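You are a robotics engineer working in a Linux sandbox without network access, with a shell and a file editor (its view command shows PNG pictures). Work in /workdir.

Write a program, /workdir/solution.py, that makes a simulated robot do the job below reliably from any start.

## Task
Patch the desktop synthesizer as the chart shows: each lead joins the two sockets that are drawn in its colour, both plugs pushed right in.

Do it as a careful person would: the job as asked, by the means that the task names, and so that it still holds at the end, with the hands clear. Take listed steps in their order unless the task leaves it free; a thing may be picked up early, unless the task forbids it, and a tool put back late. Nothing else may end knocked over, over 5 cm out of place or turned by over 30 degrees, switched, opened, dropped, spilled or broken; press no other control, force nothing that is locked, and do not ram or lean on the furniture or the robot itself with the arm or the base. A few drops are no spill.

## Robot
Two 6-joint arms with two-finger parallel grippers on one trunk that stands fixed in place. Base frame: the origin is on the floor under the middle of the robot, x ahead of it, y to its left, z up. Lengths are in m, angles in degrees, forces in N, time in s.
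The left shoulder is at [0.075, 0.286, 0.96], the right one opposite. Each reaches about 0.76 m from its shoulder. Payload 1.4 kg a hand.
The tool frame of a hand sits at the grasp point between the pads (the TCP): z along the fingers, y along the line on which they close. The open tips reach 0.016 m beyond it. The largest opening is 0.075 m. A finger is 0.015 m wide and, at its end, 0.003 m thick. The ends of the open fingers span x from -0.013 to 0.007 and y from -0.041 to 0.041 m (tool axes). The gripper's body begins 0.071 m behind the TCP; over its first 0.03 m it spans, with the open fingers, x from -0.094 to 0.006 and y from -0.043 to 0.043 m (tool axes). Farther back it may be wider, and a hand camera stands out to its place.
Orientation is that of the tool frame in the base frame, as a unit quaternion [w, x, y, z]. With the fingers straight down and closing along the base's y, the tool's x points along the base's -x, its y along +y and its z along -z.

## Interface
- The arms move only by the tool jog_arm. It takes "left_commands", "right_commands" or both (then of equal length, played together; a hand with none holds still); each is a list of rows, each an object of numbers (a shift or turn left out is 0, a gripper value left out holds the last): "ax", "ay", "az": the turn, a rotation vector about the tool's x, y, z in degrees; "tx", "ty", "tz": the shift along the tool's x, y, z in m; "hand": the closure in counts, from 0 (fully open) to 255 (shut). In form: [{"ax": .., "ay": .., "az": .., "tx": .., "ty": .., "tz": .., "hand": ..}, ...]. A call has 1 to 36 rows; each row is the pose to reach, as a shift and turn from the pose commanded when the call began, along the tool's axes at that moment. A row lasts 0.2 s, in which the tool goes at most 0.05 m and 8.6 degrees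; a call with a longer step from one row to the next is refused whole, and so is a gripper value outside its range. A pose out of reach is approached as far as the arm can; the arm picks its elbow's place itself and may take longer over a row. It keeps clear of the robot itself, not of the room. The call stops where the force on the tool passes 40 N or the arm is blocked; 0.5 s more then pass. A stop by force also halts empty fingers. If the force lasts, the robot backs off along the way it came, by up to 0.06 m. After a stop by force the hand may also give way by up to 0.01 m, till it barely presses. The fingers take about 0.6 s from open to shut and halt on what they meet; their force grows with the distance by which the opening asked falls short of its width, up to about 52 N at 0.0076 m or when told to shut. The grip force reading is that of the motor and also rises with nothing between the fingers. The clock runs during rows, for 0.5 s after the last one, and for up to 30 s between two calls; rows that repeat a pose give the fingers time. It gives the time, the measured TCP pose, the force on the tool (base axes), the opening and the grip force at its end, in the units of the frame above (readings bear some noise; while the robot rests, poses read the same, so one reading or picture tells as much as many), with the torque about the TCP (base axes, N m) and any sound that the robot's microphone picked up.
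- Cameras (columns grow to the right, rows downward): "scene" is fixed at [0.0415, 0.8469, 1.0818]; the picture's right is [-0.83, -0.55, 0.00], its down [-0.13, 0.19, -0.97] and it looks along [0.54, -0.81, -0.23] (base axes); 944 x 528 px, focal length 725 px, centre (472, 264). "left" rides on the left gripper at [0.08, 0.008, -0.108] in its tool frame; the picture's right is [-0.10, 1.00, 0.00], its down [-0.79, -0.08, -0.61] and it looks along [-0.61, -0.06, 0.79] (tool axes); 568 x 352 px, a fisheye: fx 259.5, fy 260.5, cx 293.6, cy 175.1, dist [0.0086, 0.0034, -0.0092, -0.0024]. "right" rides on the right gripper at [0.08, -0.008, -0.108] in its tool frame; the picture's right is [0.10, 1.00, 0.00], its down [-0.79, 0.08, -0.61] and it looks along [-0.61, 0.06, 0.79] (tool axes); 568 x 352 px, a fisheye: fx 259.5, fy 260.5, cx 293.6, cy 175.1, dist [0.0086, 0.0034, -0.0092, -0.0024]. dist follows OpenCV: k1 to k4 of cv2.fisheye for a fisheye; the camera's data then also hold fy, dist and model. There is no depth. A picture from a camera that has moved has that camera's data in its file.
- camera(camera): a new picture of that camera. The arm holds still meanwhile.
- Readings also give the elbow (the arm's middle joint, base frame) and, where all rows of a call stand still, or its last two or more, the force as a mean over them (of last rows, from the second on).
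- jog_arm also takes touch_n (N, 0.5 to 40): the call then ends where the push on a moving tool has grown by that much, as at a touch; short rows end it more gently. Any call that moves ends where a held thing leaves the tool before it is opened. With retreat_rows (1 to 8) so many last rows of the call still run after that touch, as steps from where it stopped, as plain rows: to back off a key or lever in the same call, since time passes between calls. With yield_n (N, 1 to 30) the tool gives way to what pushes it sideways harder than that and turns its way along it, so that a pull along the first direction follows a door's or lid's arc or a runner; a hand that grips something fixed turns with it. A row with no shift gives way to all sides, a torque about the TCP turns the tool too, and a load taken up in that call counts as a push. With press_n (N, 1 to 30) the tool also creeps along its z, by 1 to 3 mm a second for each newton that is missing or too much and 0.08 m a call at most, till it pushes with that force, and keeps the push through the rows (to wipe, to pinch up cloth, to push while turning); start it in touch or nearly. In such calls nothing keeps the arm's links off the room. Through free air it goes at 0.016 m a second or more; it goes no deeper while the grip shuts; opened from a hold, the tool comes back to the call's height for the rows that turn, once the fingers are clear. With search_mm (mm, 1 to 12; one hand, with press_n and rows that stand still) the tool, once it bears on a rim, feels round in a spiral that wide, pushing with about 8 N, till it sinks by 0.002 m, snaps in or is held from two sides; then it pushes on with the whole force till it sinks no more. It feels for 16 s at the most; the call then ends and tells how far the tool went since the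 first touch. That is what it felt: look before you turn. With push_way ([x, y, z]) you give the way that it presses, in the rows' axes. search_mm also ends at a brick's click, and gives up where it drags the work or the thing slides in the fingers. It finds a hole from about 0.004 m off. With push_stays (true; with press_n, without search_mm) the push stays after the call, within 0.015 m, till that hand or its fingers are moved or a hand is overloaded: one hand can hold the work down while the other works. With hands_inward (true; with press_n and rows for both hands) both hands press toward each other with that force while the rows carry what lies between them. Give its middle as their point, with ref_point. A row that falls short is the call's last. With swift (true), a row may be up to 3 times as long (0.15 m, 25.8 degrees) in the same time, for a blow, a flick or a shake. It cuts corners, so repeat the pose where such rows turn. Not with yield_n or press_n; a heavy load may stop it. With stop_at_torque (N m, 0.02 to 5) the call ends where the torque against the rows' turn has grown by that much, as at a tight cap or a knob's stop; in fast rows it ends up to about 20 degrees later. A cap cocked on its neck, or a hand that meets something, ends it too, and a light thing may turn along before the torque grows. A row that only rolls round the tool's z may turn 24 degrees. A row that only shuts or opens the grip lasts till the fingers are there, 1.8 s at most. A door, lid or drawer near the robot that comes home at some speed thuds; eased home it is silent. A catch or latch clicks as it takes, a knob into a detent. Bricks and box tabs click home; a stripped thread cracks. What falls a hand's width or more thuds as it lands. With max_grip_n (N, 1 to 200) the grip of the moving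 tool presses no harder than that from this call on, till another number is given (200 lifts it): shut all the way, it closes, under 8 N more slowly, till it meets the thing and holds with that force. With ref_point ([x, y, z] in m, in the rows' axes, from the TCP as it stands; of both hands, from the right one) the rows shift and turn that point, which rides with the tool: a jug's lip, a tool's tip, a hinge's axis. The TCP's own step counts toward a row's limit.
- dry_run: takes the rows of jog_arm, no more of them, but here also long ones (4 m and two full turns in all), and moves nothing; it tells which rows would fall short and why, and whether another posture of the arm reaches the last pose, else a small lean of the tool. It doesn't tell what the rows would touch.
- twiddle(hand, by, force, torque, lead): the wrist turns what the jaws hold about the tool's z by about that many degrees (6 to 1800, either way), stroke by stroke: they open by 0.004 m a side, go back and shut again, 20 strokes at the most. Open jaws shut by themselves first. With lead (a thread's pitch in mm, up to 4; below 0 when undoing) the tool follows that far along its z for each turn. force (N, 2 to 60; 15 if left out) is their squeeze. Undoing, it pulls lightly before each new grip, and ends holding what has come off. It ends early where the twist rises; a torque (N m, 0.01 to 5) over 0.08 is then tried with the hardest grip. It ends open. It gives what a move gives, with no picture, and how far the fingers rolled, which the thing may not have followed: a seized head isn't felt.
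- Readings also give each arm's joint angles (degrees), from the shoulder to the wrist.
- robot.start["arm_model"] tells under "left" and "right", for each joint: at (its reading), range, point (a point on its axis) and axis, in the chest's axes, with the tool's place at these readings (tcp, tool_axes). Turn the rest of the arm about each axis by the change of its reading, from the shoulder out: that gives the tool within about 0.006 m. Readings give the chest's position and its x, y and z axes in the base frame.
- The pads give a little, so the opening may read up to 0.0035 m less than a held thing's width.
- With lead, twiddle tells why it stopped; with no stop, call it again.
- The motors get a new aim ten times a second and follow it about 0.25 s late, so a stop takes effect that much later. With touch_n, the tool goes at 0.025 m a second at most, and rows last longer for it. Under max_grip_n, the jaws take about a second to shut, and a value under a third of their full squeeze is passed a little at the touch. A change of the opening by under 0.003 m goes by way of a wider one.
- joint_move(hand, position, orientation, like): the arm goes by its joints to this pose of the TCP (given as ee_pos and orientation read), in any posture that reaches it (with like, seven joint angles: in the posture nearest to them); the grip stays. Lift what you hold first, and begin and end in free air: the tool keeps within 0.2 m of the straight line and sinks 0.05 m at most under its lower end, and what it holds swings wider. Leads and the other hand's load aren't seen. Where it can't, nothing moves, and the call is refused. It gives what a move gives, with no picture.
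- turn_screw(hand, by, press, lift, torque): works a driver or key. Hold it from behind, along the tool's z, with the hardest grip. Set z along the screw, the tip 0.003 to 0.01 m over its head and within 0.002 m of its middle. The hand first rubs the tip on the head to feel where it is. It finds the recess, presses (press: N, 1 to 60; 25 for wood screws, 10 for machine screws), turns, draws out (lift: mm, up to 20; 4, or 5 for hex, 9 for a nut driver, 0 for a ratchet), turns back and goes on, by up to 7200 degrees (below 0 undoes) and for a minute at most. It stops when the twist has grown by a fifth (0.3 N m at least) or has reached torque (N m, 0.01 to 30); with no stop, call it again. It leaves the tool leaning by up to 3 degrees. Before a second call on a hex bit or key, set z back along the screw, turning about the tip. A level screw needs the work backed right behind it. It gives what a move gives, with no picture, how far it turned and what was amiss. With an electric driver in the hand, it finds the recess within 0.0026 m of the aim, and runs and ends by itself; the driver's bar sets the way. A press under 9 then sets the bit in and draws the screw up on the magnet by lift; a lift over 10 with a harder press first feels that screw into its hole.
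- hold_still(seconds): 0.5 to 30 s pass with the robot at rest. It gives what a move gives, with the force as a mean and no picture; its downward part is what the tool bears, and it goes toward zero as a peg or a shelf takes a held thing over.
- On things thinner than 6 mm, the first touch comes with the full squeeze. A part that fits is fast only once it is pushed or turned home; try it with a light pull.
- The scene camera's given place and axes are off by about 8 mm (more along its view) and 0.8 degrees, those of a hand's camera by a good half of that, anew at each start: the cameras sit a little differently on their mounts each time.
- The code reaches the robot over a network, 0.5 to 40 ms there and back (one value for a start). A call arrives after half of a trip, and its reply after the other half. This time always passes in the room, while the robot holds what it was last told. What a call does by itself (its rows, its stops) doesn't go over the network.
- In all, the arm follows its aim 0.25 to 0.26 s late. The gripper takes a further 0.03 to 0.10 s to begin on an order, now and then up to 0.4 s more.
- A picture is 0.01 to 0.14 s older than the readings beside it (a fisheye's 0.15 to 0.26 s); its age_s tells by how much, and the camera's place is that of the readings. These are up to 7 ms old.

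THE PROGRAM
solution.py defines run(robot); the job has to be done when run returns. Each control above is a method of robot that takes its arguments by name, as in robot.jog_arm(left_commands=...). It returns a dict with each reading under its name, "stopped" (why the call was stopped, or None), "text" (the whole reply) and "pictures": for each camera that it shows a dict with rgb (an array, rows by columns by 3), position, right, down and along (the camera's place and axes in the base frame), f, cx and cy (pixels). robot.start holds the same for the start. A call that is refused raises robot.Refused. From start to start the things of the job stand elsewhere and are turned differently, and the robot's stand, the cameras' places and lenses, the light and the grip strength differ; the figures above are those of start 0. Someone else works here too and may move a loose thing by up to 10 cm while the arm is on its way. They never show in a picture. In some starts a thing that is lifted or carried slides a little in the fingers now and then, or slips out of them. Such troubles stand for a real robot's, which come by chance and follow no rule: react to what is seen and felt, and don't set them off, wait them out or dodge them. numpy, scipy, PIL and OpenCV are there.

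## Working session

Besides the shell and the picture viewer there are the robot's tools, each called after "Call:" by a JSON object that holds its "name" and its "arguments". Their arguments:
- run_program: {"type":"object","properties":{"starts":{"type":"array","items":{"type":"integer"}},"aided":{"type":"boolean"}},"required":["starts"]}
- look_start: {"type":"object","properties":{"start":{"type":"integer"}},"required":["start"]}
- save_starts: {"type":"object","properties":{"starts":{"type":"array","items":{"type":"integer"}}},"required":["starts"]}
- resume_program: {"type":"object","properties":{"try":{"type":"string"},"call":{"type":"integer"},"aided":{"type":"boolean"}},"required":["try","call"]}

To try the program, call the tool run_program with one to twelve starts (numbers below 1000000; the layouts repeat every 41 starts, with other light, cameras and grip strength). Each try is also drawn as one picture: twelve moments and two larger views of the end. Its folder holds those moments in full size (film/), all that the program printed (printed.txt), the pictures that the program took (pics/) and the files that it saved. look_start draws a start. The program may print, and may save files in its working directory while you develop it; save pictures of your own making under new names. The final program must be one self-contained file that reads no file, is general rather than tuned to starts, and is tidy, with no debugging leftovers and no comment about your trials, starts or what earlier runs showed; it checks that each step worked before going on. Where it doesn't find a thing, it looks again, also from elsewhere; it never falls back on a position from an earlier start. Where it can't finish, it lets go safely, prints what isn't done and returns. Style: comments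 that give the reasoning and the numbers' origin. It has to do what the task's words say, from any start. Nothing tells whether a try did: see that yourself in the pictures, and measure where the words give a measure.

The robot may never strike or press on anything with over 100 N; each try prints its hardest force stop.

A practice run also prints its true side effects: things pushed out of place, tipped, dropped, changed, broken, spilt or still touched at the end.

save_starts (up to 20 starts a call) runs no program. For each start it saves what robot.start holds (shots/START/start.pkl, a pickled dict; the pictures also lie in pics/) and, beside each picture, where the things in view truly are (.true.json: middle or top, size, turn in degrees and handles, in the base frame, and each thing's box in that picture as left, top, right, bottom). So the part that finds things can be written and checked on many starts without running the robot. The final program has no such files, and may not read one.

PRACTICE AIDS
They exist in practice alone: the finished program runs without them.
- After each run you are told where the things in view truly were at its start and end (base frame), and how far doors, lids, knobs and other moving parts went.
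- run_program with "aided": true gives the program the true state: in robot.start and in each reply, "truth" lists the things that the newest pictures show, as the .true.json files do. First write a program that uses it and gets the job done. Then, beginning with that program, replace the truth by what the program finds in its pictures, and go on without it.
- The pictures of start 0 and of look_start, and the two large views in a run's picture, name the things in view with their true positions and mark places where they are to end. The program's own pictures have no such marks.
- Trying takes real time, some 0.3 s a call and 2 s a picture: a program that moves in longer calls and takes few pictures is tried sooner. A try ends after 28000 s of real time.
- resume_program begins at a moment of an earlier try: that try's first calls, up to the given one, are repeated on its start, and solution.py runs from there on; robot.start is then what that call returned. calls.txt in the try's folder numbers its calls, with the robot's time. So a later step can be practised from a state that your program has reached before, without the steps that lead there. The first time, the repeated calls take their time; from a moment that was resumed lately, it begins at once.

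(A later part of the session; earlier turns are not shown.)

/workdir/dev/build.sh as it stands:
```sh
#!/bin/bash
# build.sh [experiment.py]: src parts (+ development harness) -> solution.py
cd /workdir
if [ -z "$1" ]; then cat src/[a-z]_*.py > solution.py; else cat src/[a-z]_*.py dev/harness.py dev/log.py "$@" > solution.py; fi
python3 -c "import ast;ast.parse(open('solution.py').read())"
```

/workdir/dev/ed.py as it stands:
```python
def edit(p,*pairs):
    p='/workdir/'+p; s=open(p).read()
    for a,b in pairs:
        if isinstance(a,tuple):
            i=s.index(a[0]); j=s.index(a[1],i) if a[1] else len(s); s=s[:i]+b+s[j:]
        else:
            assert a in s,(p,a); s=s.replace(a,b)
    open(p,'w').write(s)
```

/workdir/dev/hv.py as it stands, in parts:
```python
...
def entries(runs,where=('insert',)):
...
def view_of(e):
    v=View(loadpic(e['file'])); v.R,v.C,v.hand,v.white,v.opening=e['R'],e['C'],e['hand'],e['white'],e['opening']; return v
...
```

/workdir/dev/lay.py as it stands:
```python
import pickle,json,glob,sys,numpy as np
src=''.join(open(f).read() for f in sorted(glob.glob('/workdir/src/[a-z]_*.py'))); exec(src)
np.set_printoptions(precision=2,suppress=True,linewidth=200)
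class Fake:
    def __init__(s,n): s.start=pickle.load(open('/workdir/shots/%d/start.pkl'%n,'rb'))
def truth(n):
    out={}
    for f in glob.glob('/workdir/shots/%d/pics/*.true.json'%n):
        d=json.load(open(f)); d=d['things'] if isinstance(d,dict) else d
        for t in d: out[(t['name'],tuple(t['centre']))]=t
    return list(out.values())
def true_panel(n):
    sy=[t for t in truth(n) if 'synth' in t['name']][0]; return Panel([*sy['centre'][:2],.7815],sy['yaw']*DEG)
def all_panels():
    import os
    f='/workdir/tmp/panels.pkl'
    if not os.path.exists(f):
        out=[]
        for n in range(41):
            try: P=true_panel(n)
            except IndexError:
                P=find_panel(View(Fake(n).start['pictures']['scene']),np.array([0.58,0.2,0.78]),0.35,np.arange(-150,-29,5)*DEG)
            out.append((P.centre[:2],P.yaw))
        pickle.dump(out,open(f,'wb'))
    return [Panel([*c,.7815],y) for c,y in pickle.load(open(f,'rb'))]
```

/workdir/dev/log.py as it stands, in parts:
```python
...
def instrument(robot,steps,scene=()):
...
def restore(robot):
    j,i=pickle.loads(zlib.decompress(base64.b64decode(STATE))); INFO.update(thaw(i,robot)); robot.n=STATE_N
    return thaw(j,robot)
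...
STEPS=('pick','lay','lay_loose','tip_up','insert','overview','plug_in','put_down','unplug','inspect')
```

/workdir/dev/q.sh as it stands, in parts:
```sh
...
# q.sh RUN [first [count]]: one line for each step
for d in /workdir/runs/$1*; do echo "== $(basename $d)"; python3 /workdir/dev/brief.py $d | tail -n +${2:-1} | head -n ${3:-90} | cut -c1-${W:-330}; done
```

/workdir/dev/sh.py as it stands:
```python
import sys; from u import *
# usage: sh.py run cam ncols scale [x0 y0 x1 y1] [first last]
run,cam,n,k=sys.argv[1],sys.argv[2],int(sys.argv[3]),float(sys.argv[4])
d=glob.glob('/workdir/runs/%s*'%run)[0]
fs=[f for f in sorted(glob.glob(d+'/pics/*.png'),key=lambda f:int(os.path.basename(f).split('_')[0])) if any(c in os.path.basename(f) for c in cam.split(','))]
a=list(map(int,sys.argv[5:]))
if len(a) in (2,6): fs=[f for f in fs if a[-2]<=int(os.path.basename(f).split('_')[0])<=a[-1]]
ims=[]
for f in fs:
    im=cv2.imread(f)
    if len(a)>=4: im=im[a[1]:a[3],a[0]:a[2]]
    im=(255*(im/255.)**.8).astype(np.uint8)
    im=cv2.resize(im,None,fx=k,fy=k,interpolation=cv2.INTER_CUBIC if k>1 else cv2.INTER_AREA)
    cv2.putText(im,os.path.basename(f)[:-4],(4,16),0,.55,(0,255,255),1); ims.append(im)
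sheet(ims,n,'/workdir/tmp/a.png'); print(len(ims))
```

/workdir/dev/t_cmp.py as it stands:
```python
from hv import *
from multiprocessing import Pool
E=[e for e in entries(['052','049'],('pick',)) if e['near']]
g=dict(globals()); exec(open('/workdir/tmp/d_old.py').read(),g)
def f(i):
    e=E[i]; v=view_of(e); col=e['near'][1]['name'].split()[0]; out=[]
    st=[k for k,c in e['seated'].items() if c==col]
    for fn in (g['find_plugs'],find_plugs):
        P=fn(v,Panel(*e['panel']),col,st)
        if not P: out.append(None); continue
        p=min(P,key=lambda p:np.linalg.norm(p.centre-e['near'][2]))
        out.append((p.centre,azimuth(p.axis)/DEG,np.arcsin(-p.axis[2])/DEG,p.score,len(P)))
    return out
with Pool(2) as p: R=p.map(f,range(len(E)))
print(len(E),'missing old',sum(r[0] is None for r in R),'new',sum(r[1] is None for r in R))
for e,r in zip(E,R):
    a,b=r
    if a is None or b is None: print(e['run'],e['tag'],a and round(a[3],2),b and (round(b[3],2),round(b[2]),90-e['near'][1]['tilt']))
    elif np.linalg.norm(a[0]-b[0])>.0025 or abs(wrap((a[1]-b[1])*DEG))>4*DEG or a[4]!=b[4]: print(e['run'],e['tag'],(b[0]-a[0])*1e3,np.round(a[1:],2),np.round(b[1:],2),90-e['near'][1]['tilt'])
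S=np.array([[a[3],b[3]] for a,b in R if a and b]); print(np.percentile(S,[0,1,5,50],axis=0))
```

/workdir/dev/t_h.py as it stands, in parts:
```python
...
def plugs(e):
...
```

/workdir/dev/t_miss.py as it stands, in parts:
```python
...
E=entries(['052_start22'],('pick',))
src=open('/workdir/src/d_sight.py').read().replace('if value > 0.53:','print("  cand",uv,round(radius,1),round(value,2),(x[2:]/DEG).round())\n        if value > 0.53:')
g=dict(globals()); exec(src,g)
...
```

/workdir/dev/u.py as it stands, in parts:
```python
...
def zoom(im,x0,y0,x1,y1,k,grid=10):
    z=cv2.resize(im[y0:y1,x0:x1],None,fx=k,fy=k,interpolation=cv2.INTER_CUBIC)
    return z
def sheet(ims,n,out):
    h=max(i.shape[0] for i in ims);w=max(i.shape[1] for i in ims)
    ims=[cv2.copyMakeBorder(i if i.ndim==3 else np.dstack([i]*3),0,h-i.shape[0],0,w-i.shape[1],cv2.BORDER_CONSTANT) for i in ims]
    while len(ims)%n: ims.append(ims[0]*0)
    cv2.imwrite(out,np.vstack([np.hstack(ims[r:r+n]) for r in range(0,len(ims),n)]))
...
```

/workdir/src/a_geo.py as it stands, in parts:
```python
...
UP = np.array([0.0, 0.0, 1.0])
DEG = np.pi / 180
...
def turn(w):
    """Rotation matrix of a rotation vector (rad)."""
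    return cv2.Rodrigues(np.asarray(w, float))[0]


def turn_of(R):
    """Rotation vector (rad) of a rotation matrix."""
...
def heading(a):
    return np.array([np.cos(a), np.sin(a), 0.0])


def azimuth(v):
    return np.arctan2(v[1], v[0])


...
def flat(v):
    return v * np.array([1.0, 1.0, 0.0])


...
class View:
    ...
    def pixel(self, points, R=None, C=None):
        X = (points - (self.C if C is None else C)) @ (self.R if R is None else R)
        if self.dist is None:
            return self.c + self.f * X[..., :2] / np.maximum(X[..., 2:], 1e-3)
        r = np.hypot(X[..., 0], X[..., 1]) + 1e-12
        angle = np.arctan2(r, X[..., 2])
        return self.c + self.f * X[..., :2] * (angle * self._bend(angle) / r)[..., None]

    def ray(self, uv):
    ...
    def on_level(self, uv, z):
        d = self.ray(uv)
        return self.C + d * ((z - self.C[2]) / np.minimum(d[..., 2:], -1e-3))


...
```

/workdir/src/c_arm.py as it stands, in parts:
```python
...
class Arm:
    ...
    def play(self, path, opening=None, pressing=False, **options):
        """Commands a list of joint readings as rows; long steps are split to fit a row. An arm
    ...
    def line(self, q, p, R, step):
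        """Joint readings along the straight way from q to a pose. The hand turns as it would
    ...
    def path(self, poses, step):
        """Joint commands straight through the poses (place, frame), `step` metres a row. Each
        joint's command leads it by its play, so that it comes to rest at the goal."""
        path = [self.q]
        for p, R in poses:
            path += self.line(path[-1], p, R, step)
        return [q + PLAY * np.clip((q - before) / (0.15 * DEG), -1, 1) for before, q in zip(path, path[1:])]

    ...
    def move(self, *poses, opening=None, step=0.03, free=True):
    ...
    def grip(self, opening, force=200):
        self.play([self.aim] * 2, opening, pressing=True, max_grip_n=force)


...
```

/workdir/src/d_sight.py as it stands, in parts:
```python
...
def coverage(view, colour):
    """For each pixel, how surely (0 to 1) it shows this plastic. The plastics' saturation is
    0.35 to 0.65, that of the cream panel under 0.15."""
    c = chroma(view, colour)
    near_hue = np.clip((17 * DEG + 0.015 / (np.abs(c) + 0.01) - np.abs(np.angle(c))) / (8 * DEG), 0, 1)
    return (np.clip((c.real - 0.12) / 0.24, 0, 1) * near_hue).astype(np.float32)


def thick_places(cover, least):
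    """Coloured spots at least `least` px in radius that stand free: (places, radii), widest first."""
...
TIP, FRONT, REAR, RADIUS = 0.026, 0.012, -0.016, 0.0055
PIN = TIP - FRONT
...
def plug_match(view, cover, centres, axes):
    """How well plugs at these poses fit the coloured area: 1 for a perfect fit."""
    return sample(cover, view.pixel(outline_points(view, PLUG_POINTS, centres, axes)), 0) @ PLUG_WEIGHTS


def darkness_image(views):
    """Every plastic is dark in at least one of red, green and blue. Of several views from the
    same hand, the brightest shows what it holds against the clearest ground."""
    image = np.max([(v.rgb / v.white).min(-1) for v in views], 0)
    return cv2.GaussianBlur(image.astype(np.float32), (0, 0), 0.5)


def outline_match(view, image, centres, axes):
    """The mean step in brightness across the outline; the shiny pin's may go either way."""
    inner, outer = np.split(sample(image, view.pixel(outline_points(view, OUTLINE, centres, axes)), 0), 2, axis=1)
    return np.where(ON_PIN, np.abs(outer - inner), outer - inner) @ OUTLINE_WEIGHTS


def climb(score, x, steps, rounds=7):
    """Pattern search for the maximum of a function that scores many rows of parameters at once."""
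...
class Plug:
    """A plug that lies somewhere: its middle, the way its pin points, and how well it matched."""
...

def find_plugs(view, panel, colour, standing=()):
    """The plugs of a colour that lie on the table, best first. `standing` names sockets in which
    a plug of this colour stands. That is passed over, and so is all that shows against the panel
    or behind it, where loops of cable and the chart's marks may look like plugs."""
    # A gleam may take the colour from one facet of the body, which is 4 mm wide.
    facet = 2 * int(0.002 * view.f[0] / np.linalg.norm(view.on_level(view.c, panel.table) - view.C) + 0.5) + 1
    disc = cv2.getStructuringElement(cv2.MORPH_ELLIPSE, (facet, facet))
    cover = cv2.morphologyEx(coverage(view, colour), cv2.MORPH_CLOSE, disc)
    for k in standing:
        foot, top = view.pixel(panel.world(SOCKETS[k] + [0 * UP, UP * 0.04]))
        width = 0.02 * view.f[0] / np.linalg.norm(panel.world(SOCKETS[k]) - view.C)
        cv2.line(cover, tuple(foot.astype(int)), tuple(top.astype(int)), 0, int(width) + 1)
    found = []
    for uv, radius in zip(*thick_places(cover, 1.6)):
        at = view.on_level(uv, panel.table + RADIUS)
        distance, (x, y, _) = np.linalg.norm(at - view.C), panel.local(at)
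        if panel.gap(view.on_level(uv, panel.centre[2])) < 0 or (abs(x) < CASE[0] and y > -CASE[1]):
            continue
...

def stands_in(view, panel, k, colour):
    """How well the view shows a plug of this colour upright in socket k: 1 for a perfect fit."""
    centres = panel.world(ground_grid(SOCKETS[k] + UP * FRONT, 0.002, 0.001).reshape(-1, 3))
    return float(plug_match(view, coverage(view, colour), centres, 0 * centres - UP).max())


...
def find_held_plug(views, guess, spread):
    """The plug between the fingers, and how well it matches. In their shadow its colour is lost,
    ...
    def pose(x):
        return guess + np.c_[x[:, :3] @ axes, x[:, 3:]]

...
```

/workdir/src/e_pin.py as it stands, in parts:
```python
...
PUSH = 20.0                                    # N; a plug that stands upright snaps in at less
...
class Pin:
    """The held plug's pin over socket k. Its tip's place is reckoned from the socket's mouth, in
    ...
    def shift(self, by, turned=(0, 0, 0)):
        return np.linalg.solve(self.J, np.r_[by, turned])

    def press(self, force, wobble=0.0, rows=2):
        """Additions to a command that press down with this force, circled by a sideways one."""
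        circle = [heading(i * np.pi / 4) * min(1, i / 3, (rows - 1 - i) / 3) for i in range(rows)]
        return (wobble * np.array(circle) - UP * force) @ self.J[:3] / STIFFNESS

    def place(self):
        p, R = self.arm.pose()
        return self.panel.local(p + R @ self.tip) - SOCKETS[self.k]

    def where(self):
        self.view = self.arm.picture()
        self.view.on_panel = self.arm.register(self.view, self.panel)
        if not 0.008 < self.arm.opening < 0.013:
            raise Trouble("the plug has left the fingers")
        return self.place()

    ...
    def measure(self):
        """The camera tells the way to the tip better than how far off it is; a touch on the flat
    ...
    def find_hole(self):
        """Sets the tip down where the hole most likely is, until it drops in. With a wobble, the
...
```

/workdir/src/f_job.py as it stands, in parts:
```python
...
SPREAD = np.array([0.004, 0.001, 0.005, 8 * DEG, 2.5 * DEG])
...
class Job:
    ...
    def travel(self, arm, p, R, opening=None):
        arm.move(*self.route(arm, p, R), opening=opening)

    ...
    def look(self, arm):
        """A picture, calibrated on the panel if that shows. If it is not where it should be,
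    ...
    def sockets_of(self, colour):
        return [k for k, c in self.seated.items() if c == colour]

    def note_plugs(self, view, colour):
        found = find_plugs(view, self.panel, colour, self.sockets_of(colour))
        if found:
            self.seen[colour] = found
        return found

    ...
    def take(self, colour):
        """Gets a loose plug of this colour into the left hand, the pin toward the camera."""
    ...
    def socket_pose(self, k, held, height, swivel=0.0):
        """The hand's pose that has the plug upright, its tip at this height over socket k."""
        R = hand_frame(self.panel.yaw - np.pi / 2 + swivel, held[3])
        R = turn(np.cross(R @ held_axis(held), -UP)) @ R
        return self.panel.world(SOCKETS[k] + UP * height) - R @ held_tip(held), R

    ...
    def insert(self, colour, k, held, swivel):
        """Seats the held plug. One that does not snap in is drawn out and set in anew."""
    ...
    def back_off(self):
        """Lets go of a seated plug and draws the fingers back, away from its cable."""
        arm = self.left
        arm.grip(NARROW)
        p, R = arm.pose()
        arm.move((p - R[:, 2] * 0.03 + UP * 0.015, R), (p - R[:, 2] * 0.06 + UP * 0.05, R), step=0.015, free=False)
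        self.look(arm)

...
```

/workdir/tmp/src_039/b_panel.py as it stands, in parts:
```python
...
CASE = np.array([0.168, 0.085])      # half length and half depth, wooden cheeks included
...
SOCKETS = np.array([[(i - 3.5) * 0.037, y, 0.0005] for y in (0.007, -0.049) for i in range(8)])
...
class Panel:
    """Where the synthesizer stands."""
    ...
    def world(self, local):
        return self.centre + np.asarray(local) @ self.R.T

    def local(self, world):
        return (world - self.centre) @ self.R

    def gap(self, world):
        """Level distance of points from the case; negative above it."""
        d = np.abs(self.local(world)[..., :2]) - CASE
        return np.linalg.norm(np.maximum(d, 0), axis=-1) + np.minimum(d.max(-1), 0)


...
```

View /workdir/tmp/a.png

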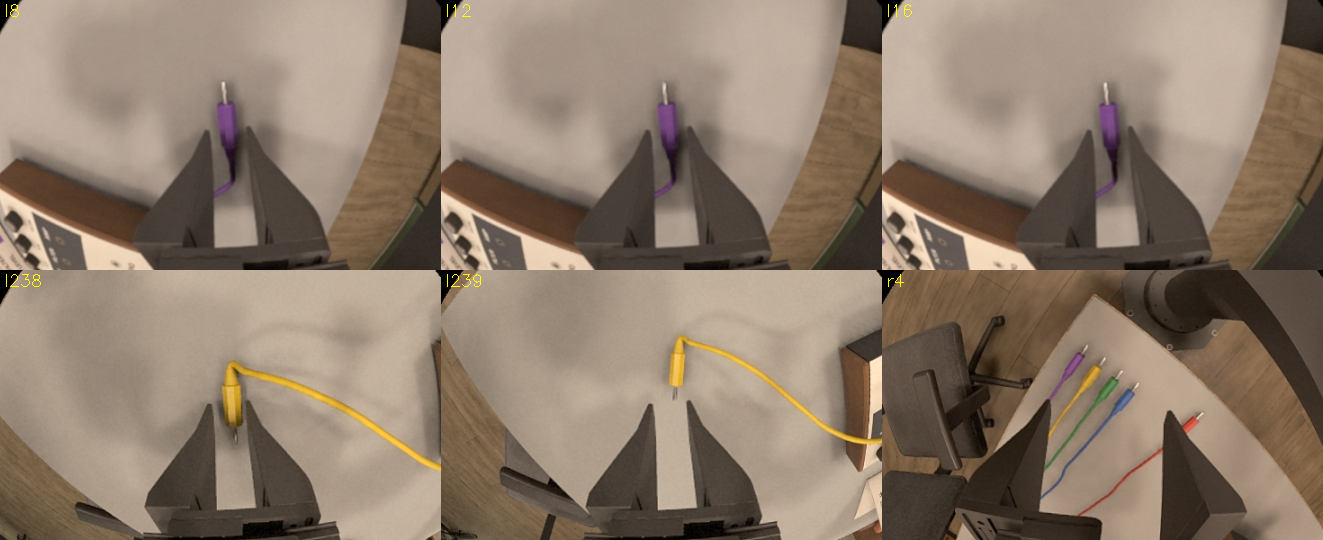

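```bash
cd /workdir && cat > tmp/e1.py <<'EOF'
import sys; sys.path.insert(0,'/workdir/dev')
from ed import edit
edit('src/d_sight.py',
(("def find_plugs(view","def stands_in"),'''def fit_plug(view, cover, image, uv, level):
    """The plug that best fits the coloured spot at uv, and lies with its axis near this level."""
    at, sight = view.on_level(uv, level), view.ray(uv) / -view.ray(uv)[2]

    def poses(x):
        # The cable may hold a plug's rear up; the plug then rests on its pin's tip.
        ahead, dip = x[:, 2], np.abs(x[:, 3])
        axes = np.stack([np.cos(ahead) * np.cos(dip), np.sin(ahead) * np.cos(dip), -np.sin(dip)], 1)
        rise = np.maximum(FRONT * np.sin(dip), TIP * np.sin(dip) - 0.004)
        return at + x[:, :2] @ np.eye(3)[:2] - rise[:, None] * sight, axes

    def coarse(x):
        return plug_match(view, cover, *poses(x)) - 0.15 * np.abs(x[:, 3])

    def fine(x):
        return outline_match(view, image, *poses(x)) + 0.5 * plug_match(view, cover, *poses(x))

    tries = np.array([(*(heading(a)[:2] * s), a, 0) for a in np.arange(36) * 10 * DEG
                      for s in np.arange(-0.01, 0.0161, 0.002)])
    values, fits = coarse(tries), []
    # Where its rear is in shadow or hidden, the colour fits it nearly as well turned about.
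    for way in (1, -1):
        first = np.where(way * np.cos(tries[:, 2] - tries[values.argmax(), 2]) > 0, values, -1).argmax()
        x, value = climb(coarse, tries[first], [0.001, 0.001, 4 * DEG, 8 * DEG])
        rank = value
        if value > 0.5 and np.linalg.norm(at - view.C) < 0.22:      # so near, the outline's length tells the dip
            slid = np.array([(*(x[:2] + heading(x[2])[:2] * s), x[2], dip)
                             for s in np.arange(-0.006, 0.0061, 0.0005) for dip in np.arange(0, 46, 3) * DEG])
            x, rank = climb(fine, slid[fine(slid).argmax()], [0.0004, 0.0004, 2 * DEG, 2 * DEG], 4)
        centres, axes = poses(x[None])
        fits.append((rank * (value > 0.5), Plug(centres[0], axes[0], value)))
    return max(fits, key=lambda fit: fit[0])[1]


def find_plugs(view, panel, colour, standing=()):
    """The plugs of a colour that lie on the table, best first. `standing` names sockets in which
    a plug of this colour stands. That is passed over, and so is all that shows against the panel
    or behind it, where loops of cable and the chart's marks may look like plugs."""
    level = panel.table + RADIUS
    # A gleam may take the colour from one facet of the body, which is 4 mm wide.
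    facet = 2 * round(0.002 * view.f[0] / np.linalg.norm(view.on_level(view.c, level) - view.C)) + 1
    disc = cv2.getStructuringElement(cv2.MORPH_ELLIPSE, (facet, facet))
    cover, image = cv2.morphologyEx(coverage(view, colour), cv2.MORPH_CLOSE, disc), darkness_image([view])
    for k in standing:
        foot, top = view.pixel(panel.world(SOCKETS[k] + [0 * UP, UP * 0.04]))
        width = 0.02 * view.f[0] / np.linalg.norm(panel.world(SOCKETS[k]) - view.C)
        cv2.line(cover, tuple(foot.astype(int)), tuple(top.astype(int)), 0, int(width) + 1)
    found = []
    for uv, radius in zip(*thick_places(cover, 1.6)):
        at = view.on_level(uv, level)
        distance, (x, y, _) = np.linalg.norm(at - view.C), panel.local(at)
        if panel.gap(view.on_level(uv, panel.centre[2])) < 0 or (abs(x) < CASE[0] and y > -CASE[1]):
            continue
        known = any(np.linalg.norm(at - plug.centre) < 0.022 and plug.score > 0.85 for plug in found)
        if not known and distance < 0.6 and 0.0028 < radius * distance / view.f[0] < 0.008:
            found.append(fit_plug(view, cover, image, uv, level))
    found.sort(key=lambda plug: -plug.score)
    return [plug for i, plug in enumerate(found) if plug.score > 0.53
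            and all(np.linalg.norm(flat(plug.centre - better.centre)) > 0.022 for better in found[:i])]


'''))
EOF
python3 tmp/e1.py; cd dev; python3 t_cmp.py | grep -v "None None" | grep -v 049_start25 | cut -c1-150 | awk '{print}' | tail -32; cat ck.sh; ls e*.py
```

```text
052_start22 ('left', 110) None (0.8, 16, 19)
052_start22 ('left', 113) [ 2.45 -0.02 -4.35] [-174.33   19.11    0.88    1.  ] [-177.63    0.77    0.91    1.  ] 19
052_start22 ('left', 114) None (0.7, 38, 19)
052_start22 ('left', 118) None (0.74, 18, 19)
052_start22 ('left', 214) [0.08 0.   0.  ] [-177.26    9.2     0.91    3.  ] [-177.13    9.2     0.91    1.  ] 4
052_start22 ('left', 239) [ 0.09  0.04 -0.06] [-24.71   0.29   0.81   1.  ] [-24.55   0.     0.8    2.  ] -16
052_start22 ('left', 241) [-22.18  13.74  11.37] [-25.51   5.43   0.86   2.  ] [148.4   39.4    0.77   1.  ] -16
052_start25 ('left', 266) [0. 0. 0.] [-143.48   19.2     0.98    2.  ] [-143.48   19.2     0.98    1.  ] 12
052_start34 ('left', 24) [ 1.63 -0.74 -4.2 ] [159.95  30.32   0.91   1.  ] [159.73  20.09   0.88   1.  ] 20
052_start4 ('left', 141) [0.01 0.07 0.04] [-167.89   10.37    0.98    2.  ] [-167.91   10.57    0.98    1.  ] 0
052_start4 ('left', 155) [-0.01 -0.05 -0.16] [142.7   34.2    0.92   2.  ] [142.74  33.77   0.92   1.  ] 23
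052_start7 ('left', 14) [ 0.03 -0.01  0.  ] [-170.85    0.      0.99    1.  ] [-170.85    0.      0.99    2.  ] -12
052_start7 ('left', 125) [-0.06 -0.03  0.13] [-158.91   30.      0.99    2.  ] [-158.64   30.34    0.99    1.  ] 27
052_start7 ('left', 156) [0. 0. 0.] [-160.11   23.4     0.92    1.  ] [-160.11   23.4     0.92    2.  ] 16
052_start7 ('left', 157) [-0.03 -0.11  0.17] [-160.76   19.16    0.98    2.  ] [-160.58   19.55    0.98    1.  ] 16
052_start7 ('left', 158) [-0.18  0.02  0.33] [-160.     16.8     0.95    2.  ] [-160.13   17.57    0.95    1.  ] 16
049_start1 ('left', 109) [ 0.06 -0.11  0.04] [-144.85    4.      0.97    3.  ] [-144.42    4.2     0.97    2.  ] 0
049_start1 ('left', 125) [0. 0. 0.] [-165.73   21.37    0.94    1.  ] [-165.73   21.37    0.94    2.  ] 10
049_start11 ('right', 11) [0.01 0.05 0.  ] [-132.67    0.      0.96    1.  ] [-132.71    0.      0.96    2.  ] 0
049_start11 ('left', 7) [0. 0. 0.] [162.05   0.     1.     1.  ] [162.05   0.     1.     2.  ] 0
049_start12 ('left', 8) [-0.25 -2.23 -0.11] [101.72   0.54   0.8    1.  ] [-78.28   0.     0.83   1.  ] 0
049_start12 ('left', 12) [ 0.74 -1.57 -9.67] [100.13  31.71   0.78   1.  ] [-77.97   0.     0.83   1.  ] 0
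049_start12 ('left', 16) [ 0.47 -0.41 -7.61] [99.64 26.52  0.8   1.  ] [-77.02   0.     0.81   1.  ] 0
049_start12 ('left', 38) [ 0.9  -0.33 -3.07] [165.1   22.48   1.     1.  ] [164.48  13.86   1.     1.  ] 19
049_start12 ('left', 108) [ 1.48 -0.25 -2.48] [166.35  16.57   0.94   1.  ] [163.31   4.51   0.94   1.  ] 18
049_start12 ('left', 148) [-1.83  2.95  0.  ] [-173.3    0.     0.6    1. ] [-178.69    0.      0.61    1.  ] 90
049_start12 ('left', 164) [ 1.14 -2.89  0.  ] [-174.19    0.      0.56    1.  ] [-169.49    0.      0.58    1.  ] 90
049_start12 ('left', 209) [-0.2  -0.    0.11] [161.48  52.4    0.89   2.  ] [161.84  52.81   0.88   1.  ] 42
[[0.53 0.53]
 [0.57 0.58]
 [0.74 0.75]
 [0.98 0.98]]
#!/bin/bash
# ck.sh RUN N -> dev/state.py
cd /workdir; python3 - "$1" "$2" <<'PY'
import sys,glob,base64,pickle
b=pickle.load(open(glob.glob('runs/%s*/ck.pkl'%sys.argv[1])[0],'rb'))[int(sys.argv[2])]
open('dev/state.py','w').write('STATE=%r\nSTATE_N=%s\n'%(base64.b64encode(b),sys.argv[2]))
PY
e1.py
e2.py
e3.py
e4.py
e5.py
e6.py
e7.py
e8.py
e_wide.py
ed.py
```

```bash
cd /workdir/dev && cat > t_dir.py <<'EOF'
from hv import *
from multiprocessing import Pool
E=[e for e in entries(['052','049','048'],('pick',)) if e['near'] and e['near'][1]['centre'][2]<.762 and 55<e['near'][1]['tilt']<110]
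src=open('/workdir/src/d_sight.py').read().replace("    return max(fits, key=lambda fit: fit[0])[1]","    FITS.append(fits); return max(fits, key=lambda fit: fit[0])[1]")
G={}
for name,rep in (('lin',''),('log','log'),('sqrt','sqrt')):
    s=src
    if rep=='log': s=s.replace("darkness_image([view])\n","0.4*np.log(darkness_image([view])+0.08)\n")
    if rep=='sqrt': s=s.replace("darkness_image([view])\n","1.3*np.sqrt(darkness_image([view]))\n")
    g=dict(globals()); g['FITS']=[]; exec(s,g); G[name]=g
def f(i):
    e=E[i]; v=view_of(e); t=e['near'][1]; col=t['name'].split()[0]; st=[k for k,c in e['seated'].items() if c==col]; out=[]
    for g in G.values():
        g['FITS'].clear(); P=g['find_plugs'](v,Panel(*e['panel']),col,st)
        if not P: return None
        p=min(P,key=lambda p:np.linalg.norm(p.centre-e['near'][2]))
        fits=next(f for f in g['FITS'] if any(x[1] is p for x in f))
        o=[x for x in fits if x[1] is not p][0]; m=[x for x in fits if x[1] is p][0]
        out.append((azimuth(p.axis)/DEG,np.arcsin(-p.axis[2])/DEG-max(0,90-t['tilt']),m[0]-o[0],p.score-o[1].score,np.linalg.norm(p.centre-v.C)))
    return out
with Pool(2) as p: R=p.map(f,range(len(E)))
K=[i for i,r in enumerate(R) if r]; A=np.array([R[i] for i in K])
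print(len(K),'dip err rms',np.sqrt((A[:,:,1]**2).mean(0)),'>12',(abs(A[:,:,1])>12).sum(0))
for i,a in zip(K,A):
    if a[:,2].min()<.1 or a[:,3].min()<0.03: print(E[i]['run'],E[i]['tag'],*[x[:4] for x in a],round(a[0,4],2))
EOF
python3 t_dir.py | cut -c1-170
```

```text
571 dip err rms [9.73 9.19 9.27] >12 [60 53 53]
052_start10 ('left', 74) [-176.84    0.      0.07    0.06] [-177.03    0.      0.06    0.06] [-176.84    0.      0.07    0.06] 0.14
052_start22 ('left', 46) [93.77  0.    0.06  0.21] [93.34  0.    0.11  0.21] [93.77  0.    0.09  0.21] 0.15
052_start22 ('left', 62) [179.5    0.     0.04   0.04] [-179.27   42.43    0.03    0.04] [-179.27   42.86    0.04    0.04] 0.15
052_start22 ('left', 114) [-175.58   18.66    0.11   -0.  ] [-177.34  -19.      0.05   -0.  ] [-177.34  -19.      0.07   -0.  ] 0.14
052_start22 ('left', 214) [-177.13    5.2     0.08    0.13] [-177.32    4.      0.11    0.13] [-176.89    5.15    0.11    0.13] 0.15
052_start22 ('left', 235) [-18.44   0.1    0.07   0.24] [-16.44  11.57   0.1    0.24] [-18.73   0.01   0.08   0.24] 0.2
052_start22 ('left', 236) [-25.3    5.2    0.07   0.19] [-25.3    6.48   0.06   0.19] [-25.3    5.28   0.06   0.19] 0.2
052_start22 ('left', 237) [-25.44   0.     0.02   0.11] [-25.44   0.91   0.04   0.11] [-25.44   1.15   0.04   0.11] 0.18
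052_start22 ('left', 238) [143.91  28.48   0.06  -0.02] [144.34  28.43   0.03  -0.02] [144.34  28.29   0.04  -0.02] 0.14
052_start22 ('left', 239) [-24.55   0.     0.09   0.18] [-24.83   6.09   0.06   0.18] [-24.49   3.67   0.51   0.31] 0.2
052_start22 ('left', 240) [-25.98   0.43   0.     0.08] [-26.3    2.52   0.03   0.08] [-26.02   0.99   0.01   0.08] 0.17
052_start22 ('left', 241) [148.4   39.4    0.07  -0.04] [148.45  35.86   0.06  -0.04] [148.45  35.91   0.08  -0.04] 0.14
052_start25 ('right', 13) [179.14   0.     0.1    0.17] [179.62   0.     0.09   0.17] [179.62   0.     0.11   0.17] 0.14
049_start12 ('left', 16) [-77.02   0.     0.14   0.02] [-77.02   0.     0.14   0.02] [-77.02   0.     0.16   0.02] 0.14
049_start12 ('left', 20) [-76.54   0.43   0.12   0.01] [-76.97   0.     0.16   0.01] [-76.97   0.     0.17   0.01] 0.14
049_start25 ('left', 96) [-135.09    4.2     0.07    0.14] [-134.8     3.48    0.08    0.14] [-135.09    4.34    0.08    0.14] 0.21
049_start25 ('left', 179) [-136.92    0.      0.1     0.1 ] [-136.92    0.      0.1     0.1 ] [-136.92    0.      0.1     0.1 ] 0.23
```

```bash
cd /workdir/dev && cat >> t_dir.py <<'EOF'
D=A[:,0,4]; T=np.array([90-E[i]['near'][1]['tilt'] for i in K])
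for a,b in ((0,.15),(.15,.175),(.175,.22),(.22,1)):
    for nm,mm in (('flat',T<5),('dip',T>=5)):
        m=(D>=a)&(D<b)&mm; print('##',a,b,nm,m.sum(),np.sqrt((A[m,:,1]**2).mean(0)),A[m,:,1].mean(0),(abs(A[m,:,1])>12).sum(0))
EOF
python3 t_dir.py | grep '##'
```

```text
## 0 0.15 flat 108 [8.17 6.27 6.58] [3.1  2.05 2.33] [10  8  8]
## 0 0.15 dip 58 [6.04 4.89 4.85] [-0.24 -1.97 -1.4 ] [4 3 2]
## 0.15 0.175 flat 136 [5.78 6.34 6.52] [1.9  1.9  1.99] [7 8 8]
## 0.15 0.175 dip 56 [4.8  4.85 4.43] [-0.7  -3.02 -2.32] [3 1 2]
## 0.175 0.22 flat 151 [15.38 14.88 14.92] [7.18 6.82 6.84] [30 28 28]
## 0.175 0.22 dip 55 [7.56 6.59 6.72] [4.79 1.34 3.21] [6 5 5]
## 0.22 1 flat 7 [2.08 2.08 2.08] [0.79 0.79 0.79] [0 0 0]
## 0.22 1 dip 0 [nan nan nan] [nan nan nan] [0 0 0]/workdir/dev/t_dir.py:29: RuntimeWarning: Mean of empty slice.
  m=(D>=a)&(D<b)&mm; print('##',a,b,nm,m.sum(),np.sqrt((A[m,:,1]**2).mean(0)),A[m,:,1].mean(0),(abs(A[m,:,1])>12).sum(0))
numpy/_core/_methods.py:136: RuntimeWarning: invalid value encountered in divide
  ret = um.true_divide(
```

```bash
cd /workdir && cat > tmp/e1.py <<'EOF'
import sys; sys.path.insert(0,'/workdir/dev')
from ed import edit
edit('src/d_sight.py',
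('''def fit_plug(view, cover, image, uv, level):
    """The plug that best fits the coloured spot at uv, and lies with its axis near this level."""''',
'''def fit_plug(view, cover, image, uv, level, known):
    """The plug that best fits the coloured spot at uv, and lies with its axis near this level."""'''),
("""    # Where its rear is in shadow or hidden, the colour fits it nearly as well turned about.
""","""    # Where its rear is in shadow or hidden, it fits nearly as well turned about. Then the way
    # counts that a clear view has shown before.
"""),
("""        fits.append((rank * (value > 0.5), Plug(centres[0], axes[0], value)))
""","""        if any(p.score > 0.8 and np.linalg.norm(p.centre - at) < 0.03 and p.axis @ axes[0] > 0.6 for p in known):
            rank += 0.2
        fits.append((rank * (value > 0.5), Plug(centres[0], axes[0], value)))
"""),
("def find_plugs(view, panel, colour, standing=()):","def find_plugs(view, panel, colour, standing, known):"),
("""    cover, image = cv2.morphologyEx(coverage(view, colour), cv2.MORPH_CLOSE, disc), darkness_image([view])
""","""    cover = cv2.morphologyEx(coverage(view, colour), cv2.MORPH_CLOSE, disc)
    image = 0.4 * np.log(darkness_image([view]) + 0.08)      # so that edges in shadow count as much
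"""),
("fit_plug(view, cover, image, uv, level))","fit_plug(view, cover, image, uv, level, known))"))
edit('src/f_job.py',("self.sockets_of(colour))\n        if found:","self.sockets_of(colour), self.seen[colour])\n        if found:"))
EOF
python3 tmp/e1.py; grep -n "held \[" runs/052_start10/printed.txt | tail -6 | head -2; dev/ck.sh 052_start10 554
cat > dev/e9.py <<'EOF'
def experiment(robot):
    instrument(robot,STEPS,('insert',)); job=restore(robot); arm=job.left; k=13
    held=np.array([-.001,0,.021,24*DEG,0]); views=[]
    for height in (0.055, 0.03):
        job.travel(arm,*job.socket_pose(k,held,height,0)); views.append(job.look(arm))
    held,match=find_held_plug(views,held,SPREAD*[0.8,1,0.8,0.3,1])
    arm.move(job.socket_pose(k,held,0.025,0)); pin=Pin(arm,job.panel,k,held); pin.measure(); pin.find_hole()
    upright=arm.pose()[1]
    forces=np.vstack([pin.press(7),pin.press(10),pin.press(13,1,8),pin.press(16),pin.press(PUSH,1.5,12)])
    def push(grip,lean,side=0):
        arm.grip(0,grip); arm.heard=''
        turned=turn_of(upright@turn([side*DEG,-lean*DEG,0])@arm.pose()[1].T)@job.panel.R
        arm.play(arm.q+pin.shift(-UP*max(PIN+pin.place()[2],0),turned)+forces,pressing=True)
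        print('pushed',grip,lean,side,'snap' in arm.heard,arm.force)
        arm.play([arm.q+pin.press(2)[0]]*3,pressing=True); print('   depth',pin.where()*1e3)
    def release():
        arm.play([arm.q]*2,pressing=True); arm.grip(.017); robot.hold_still(seconds=2); print('released'); job.look(arm)
    push(14,0); release()
    push(30,0); release()
    push(30,7); push(30,0); release()
    push(30,-7); push(30,0); release()
    push(30,0,6); push(30,0,-6); push(30,0); release()
    push(200,0); release()
    job.back_off()
EOF
dev/build.sh dev/state.py dev/e9.py
```

```text
303:      held [-1.3 -0.4 21.2] [24.5 -1.1] score 0.43
307:      held [-2.6 -0.4 23.1] [24.8 -0.4] score 0.55
```

Call:
{"name": "resume_program", "arguments": {"try": "052_start10", "call": 554, "aided": true}}

```text
start 10: the program ran to its end; ended at 854 s after 80 calls; force stops 0; side effects: none; picture: runs/053_start10/film.png
truly, at the start (base frame, m): red patch lead middle [0.416, 0.007, 0.744]; red patch plug middle [0.244, -0.031, 0.745], turned -84.0 degrees; red patch plug middle [0.589, 0.049, 0.745], turned 104.0 degrees; blue patch lead middle [0.438, -0.058, 0.743]; blue patch plug middle [0.261, -0.076, 0.745], turned -80.0 degrees; blue patch plug middle [0.615, -0.04, 0.745], turned 100.0 degrees; green patch lead middle [0.421, 0.021, 0.743]; green patch plug middle [0.245, 0.028, 0.745], turned -80.0 degrees; green patch plug middle [0.598, 0.007, 0.745], turned 95.0 degrees; yellow patch lead middle [0.433, -0.118, 0.743]; yellow patch plug middle [0.255, -0.107, 0.745], turned -89.0 degrees; yellow patch plug middle [0.611, -0.129, 0.745], turned 91.0 degrees; purple patch lead middle [0.415, -0.164, 0.743]; purple patch plug middle [0.237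, -0.167, 0.745], turned -85.0 degrees; purple patch plug middle [0.593, -0.162, 0.745], turned 95.0 degrees; desktop synthesizer middle [0.442, 0.421, 0.767], turned -85.0 degrees
truly, at the end (base frame, m): red patch lead middle [0.455, 0.522, 0.828]; red patch plug middle [0.442, 0.514, 0.794], turned 3.0 degrees; red patch plug middle [0.389, 0.472, 0.794], turned -31.0 degrees; blue patch lead middle [0.479, 0.331, 0.834]; blue patch plug middle [0.459, 0.33, 0.794], turned 5.0 degrees; blue patch plug middle [0.4, 0.362, 0.794], turned 92.0 degrees; green patch lead middle [0.423, 0.398, 0.811]; green patch plug middle [0.452, 0.404, 0.794], turned 6.0 degrees; green patch plug middle [0.393, 0.435, 0.794], turned -172.0 degrees; yellow patch lead middle [0.433, -0.118, 0.743]; yellow patch plug middle [0.255, -0.107, 0.745], turned -91.0 degrees; yellow patch plug middle [0.611, -0.129, 0.745], turned 89.0 degrees; purple patch lead middle [0.462, 0.548, 0.833]; purple patch plug middle [0.438, 0.551, 0.794], turned -40.0 degrees; purple patch plug middle [0.382, 0.546, 0.794], turned -79.0 degrees; desktop synthesizer middle [0.442, 0.421, 0.767], turned -85.0 degrees
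```

```bash
cd /workdir; grep -v '^\s*$' runs/053_start10/printed.txt | cut -c1-120 | tail -n +8; cd dev; python3 sh.py 053 left 4 1.6 200 60 410 240 14 200
```

```text
      hover [-1.3 -1.1  2.5] goal [0. 0. 0.]
#567      l6 29/32 52/59 h6 blu [-2.7 -0.  22.1] tilt 2 lean 25 z 803 
      landed [ 0.1  0.2 -4.4]
   |#569 heard: snap
pushed 14 0 0 True [ 1.1 -0.1 18. ]
#571      l7 29/32 50/56 h6 blu [-2.6  0.1 21.5] tilt 2 lean 25 z 794 
   depth [  0.251   0.725 -13.92 ]
released
#575      l8 28/31 49/55 h6 blu [-2.7 -0.1 21.6] tilt 1 lean 25 z 794 
pushed 30 0 0 False [ 0.6  1.4 18.3]
#579      l9 29/32 48/55 h6 blu [-2.6 -0.1 21.4] tilt 1 lean 25 z 794 
   depth [  0.139   0.661 -13.988]
released
#583      l10 28/31 49/56 h7 blu [-2.7  0.1 21.4] tilt 1 lean 25 z 794 
pushed 30 7 0 False [ 3.3  0.  12.7]
#587      l11 30/33 54/60 h4 blu [-2.6 -0.8 22. ] tilt 6 lean 33 z 794 
   depth [  0.068   2.752 -13.332]
pushed 30 0 0 False [-2.   0.2 24.2]
#591      l12 28/32 47/55 h6 blu [-3.  -0.2 21.7] tilt 3 lean 24 z 794 
   depth [  0.256   1.896 -13.932]
released
#595      l13 27/31 48/55 h6 blu [-2.1 -0.2 21.2] tilt 1 lean 24 z 794 
pushed 30 -7 0 False [ 1.8  0.6 20.2]
#599      l14 26/29 47/53 h5 blu [-3.5 -0.  21.3] tilt 3 lean 17 z 794 
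   depth [  0.485  -1.708 -14.06 ]
pushed 30 0 0 False [ 0.4  0.2 16. ]
#603      l15 28/31 48/54 h6 blu [-2.8 -0.7 21.3] tilt 4 lean 25 z 794 
   depth [  0.175  -0.524 -14.143]
released
#607      l16 28/31 49/55 h6 blu [-3.6 -0.7 21.7] tilt 1 lean 25 z 794 
pushed 30 0 6 False [-0.3 -0.8 18.1]
#611      l17 26/30 49/54 h8 blu [-3.9 -0.4 21.9] tilt 5 lean 25 z 794 
   depth [  1.29   -0.58  -13.949]
pushed 30 0 -6 False [ 1.2 -0.1 18.3]
#615      l18 30/33 49/56 h6 blu [-4.3 -0.9 21.8] tilt 4 lean 25 z 794 
   depth [ -1.259  -0.417 -14.237]
pushed 30 0 0 False [ 0.  -0.9 19.8]
#619      l19 28/31 48/54 h6 blu [-4.5 -0.2 21.4] tilt 1 lean 25 z 794 
   depth [  0.123  -0.151 -14.829]
released
#623      l20 28/31 49/55 h6 blu [-4.7 -0.8 21.4] tilt 1 lean 25 z 794 
pushed 200 0 0 False [ 0.3 -1.1 19.7]
#627      l21 29/32 47/53 h6 blu [-3.8 -0.4 21. ] tilt 1 lean 25 z 794 
   depth [ -0.101  -0.286 -14.873]
released
#631      l22 28/31 49/55 h7 blu [-4.7 -0.5 21.4] tilt 1 lean 25 z 794 
#634      l23 34/36 75/80 h7  
calls 634Traceback (most recent call last):
  File "/workdir/dev/sh.py", line 15, in <module>
    sheet(ims,n,'/workdir/tmp/a.png'); print(len(ims))
    ~~~~~^^^^^^^^^^^^^^^^^^^^^^^^^^^^
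  File "/workdir/dev/u.py", line 20, in sheet
    h=max(i.shape[0] for i in ims);w=max(i.shape[1] for i in ims)
ValueError: max() iterable argument is empty
```

View /workdir/tmp/a.png

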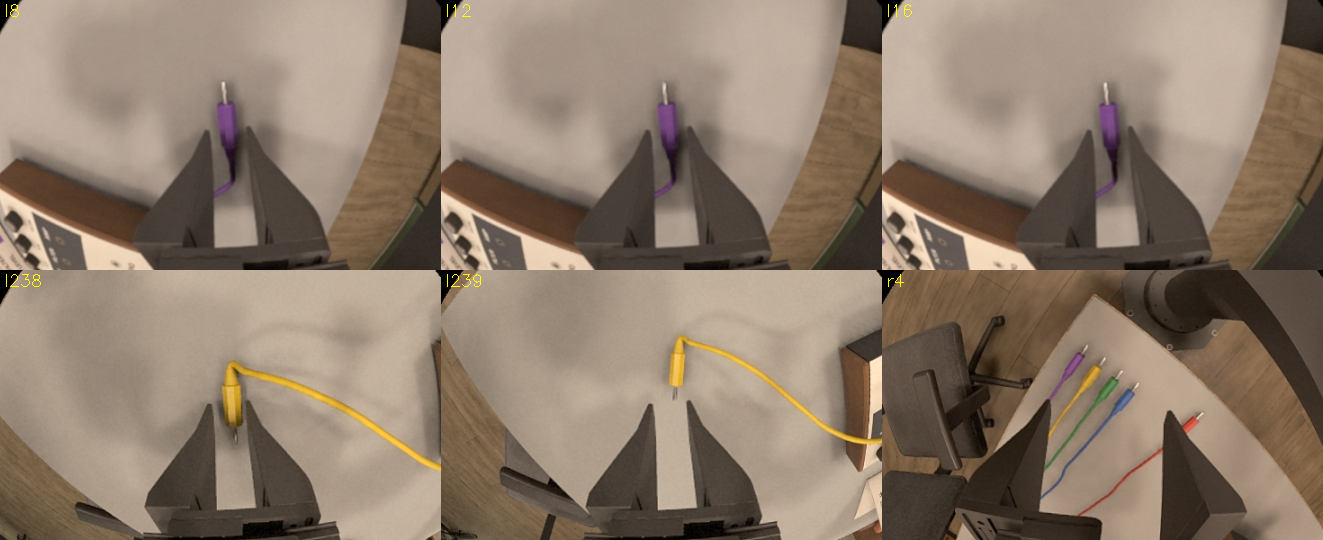

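```bash
cd /workdir/dev && cat > zoom.py <<'EOF'
from hv import *
# zoom.py ncols x0 y0 x1 y1 scale RUN:l12 ...
n=int(sys.argv[1]); x0,y0,x1,y1=map(int,sys.argv[2:6]); k=float(sys.argv[6]); ims=[]
for w in sys.argv[7:]:
    run,t=w.split(':')
    for e in entries([run],None):
        if e['tag'][0][0]+str(e['tag'][1])==t and e['run'].endswith(run[3:]):
            im=cv2.imread(e['file'])[y0:y1,x0:x1]; im=(255*(im/255.)**.6).astype(np.uint8); im=cv2.resize(im,None,fx=k,fy=k,interpolation=cv2.INTER_CUBIC)
            cv2.putText(im,w,(4,16),0,.5,(0,255,255),1); ims.append(im)
sheet(ims,n,'/workdir/tmp/a.png')
EOF
python3 zoom.py 5 250 50 340 190 3 052_start10:l144 052_start10:l145 052_start10:l146 052_start10:l147 052_start10:l148 052_start10:l182 053_start10:l6 053_start10:l7 053_start10:l8 053_start10:l23
```

```text
(no output)
```

View /workdir/tmp/a.png

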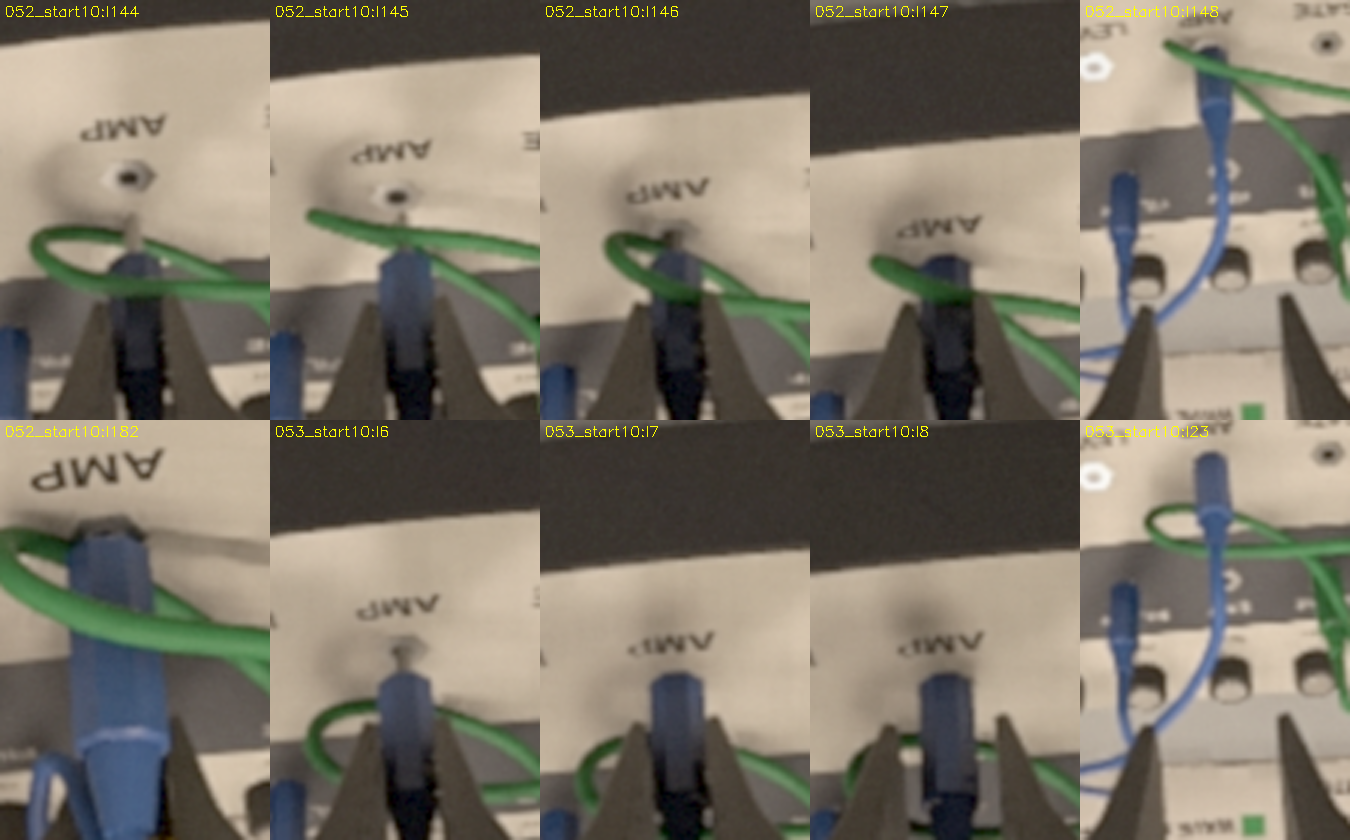

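```bash
cd /workdir && python3 - <<'EOF'
import pickle,numpy as np
M=pickle.load(open('runs/052_start10/moves.pkl','rb')); aim=[m for m in M if m['n']==570][0]['path'][-1]
s=open('dev/e9.py').read()
i=s.index("    held=np.array"); j=s.index("    upright=")
s=s[:i]+"""    robot.n=571; arm.take(robot.hold_still(seconds=.5)); arm.aim=np.array(%r)
    held=np.array([-.0026,-.0004,.0231,24.8*DEG,0]); job.look(arm); pin=Pin(arm,job.panel,k,held); pin.tip=np.array([.0093,-.0005,.0446])
"""%(aim.tolist(),)+s[j:]
s=s.replace("    push(14,0); release()\n","    release()\n")
open('dev/e9.py','w').write(s)
EOF
dev/build.sh dev/state.py dev/e9.py
```

```text
(no output)
```

Call:
{"name": "resume_program", "arguments": {"try": "052_start10", "call": 571, "aided": true}}

```text
start 10: the program ran to its end; ended at 856 s after 65 calls; force stops 0; side effects: none; picture: runs/054_start10/film.png
truly, at the start (base frame, m): red patch lead middle [0.416, 0.007, 0.744]; red patch plug middle [0.244, -0.031, 0.745], turned -84.0 degrees; red patch plug middle [0.589, 0.049, 0.745], turned 104.0 degrees; blue patch lead middle [0.438, -0.058, 0.743]; blue patch plug middle [0.261, -0.076, 0.745], turned -80.0 degrees; blue patch plug middle [0.615, -0.04, 0.745], turned 100.0 degrees; green patch lead middle [0.421, 0.021, 0.743]; green patch plug middle [0.245, 0.028, 0.745], turned -80.0 degrees; green patch plug middle [0.598, 0.007, 0.745], turned 95.0 degrees; yellow patch lead middle [0.433, -0.118, 0.743]; yellow patch plug middle [0.255, -0.107, 0.745], turned -89.0 degrees; yellow patch plug middle [0.611, -0.129, 0.745], turned 91.0 degrees; purple patch lead middle [0.415, -0.164, 0.743]; purple patch plug middle [0.237, -0.167, 0.745], turned -85.0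 degrees; purple patch plug middle [0.593, -0.162, 0.745], turned 95.0 degrees; desktop synthesizer middle [0.442, 0.421, 0.767], turned -85.0 degrees
truly, at the end (base frame, m): red patch lead middle [0.455, 0.522, 0.828]; red patch plug middle [0.442, 0.514, 0.794], turned 3.0 degrees; red patch plug middle [0.389, 0.472, 0.794], turned -31.0 degrees; blue patch lead middle [0.48, 0.33, 0.834]; blue patch plug middle [0.459, 0.33, 0.794], turned 5.0 degrees; blue patch plug middle [0.4, 0.362, 0.794], turned 91.0 degrees; green patch lead middle [0.417, 0.399, 0.808]; green patch plug middle [0.452, 0.404, 0.794], turned 6.0 degrees; green patch plug middle [0.393, 0.435, 0.794], turned -173.0 degrees; yellow patch lead middle [0.433, -0.118, 0.743]; yellow patch plug middle [0.255, -0.107, 0.745], turned -91.0 degrees; yellow patch plug middle [0.611, -0.129, 0.745], turned 89.0 degrees; purple patch lead middle [0.462, 0.548, 0.833]; purple patch plug middle [0.438, 0.551, 0.794], turned -41.0 degrees; purple patch plug middle [0.382, 0.546, 0.794], turned -79.0 degrees; desktop synthesizer middle [0.442, 0.421, 0.767], turned -85.0 degrees
```

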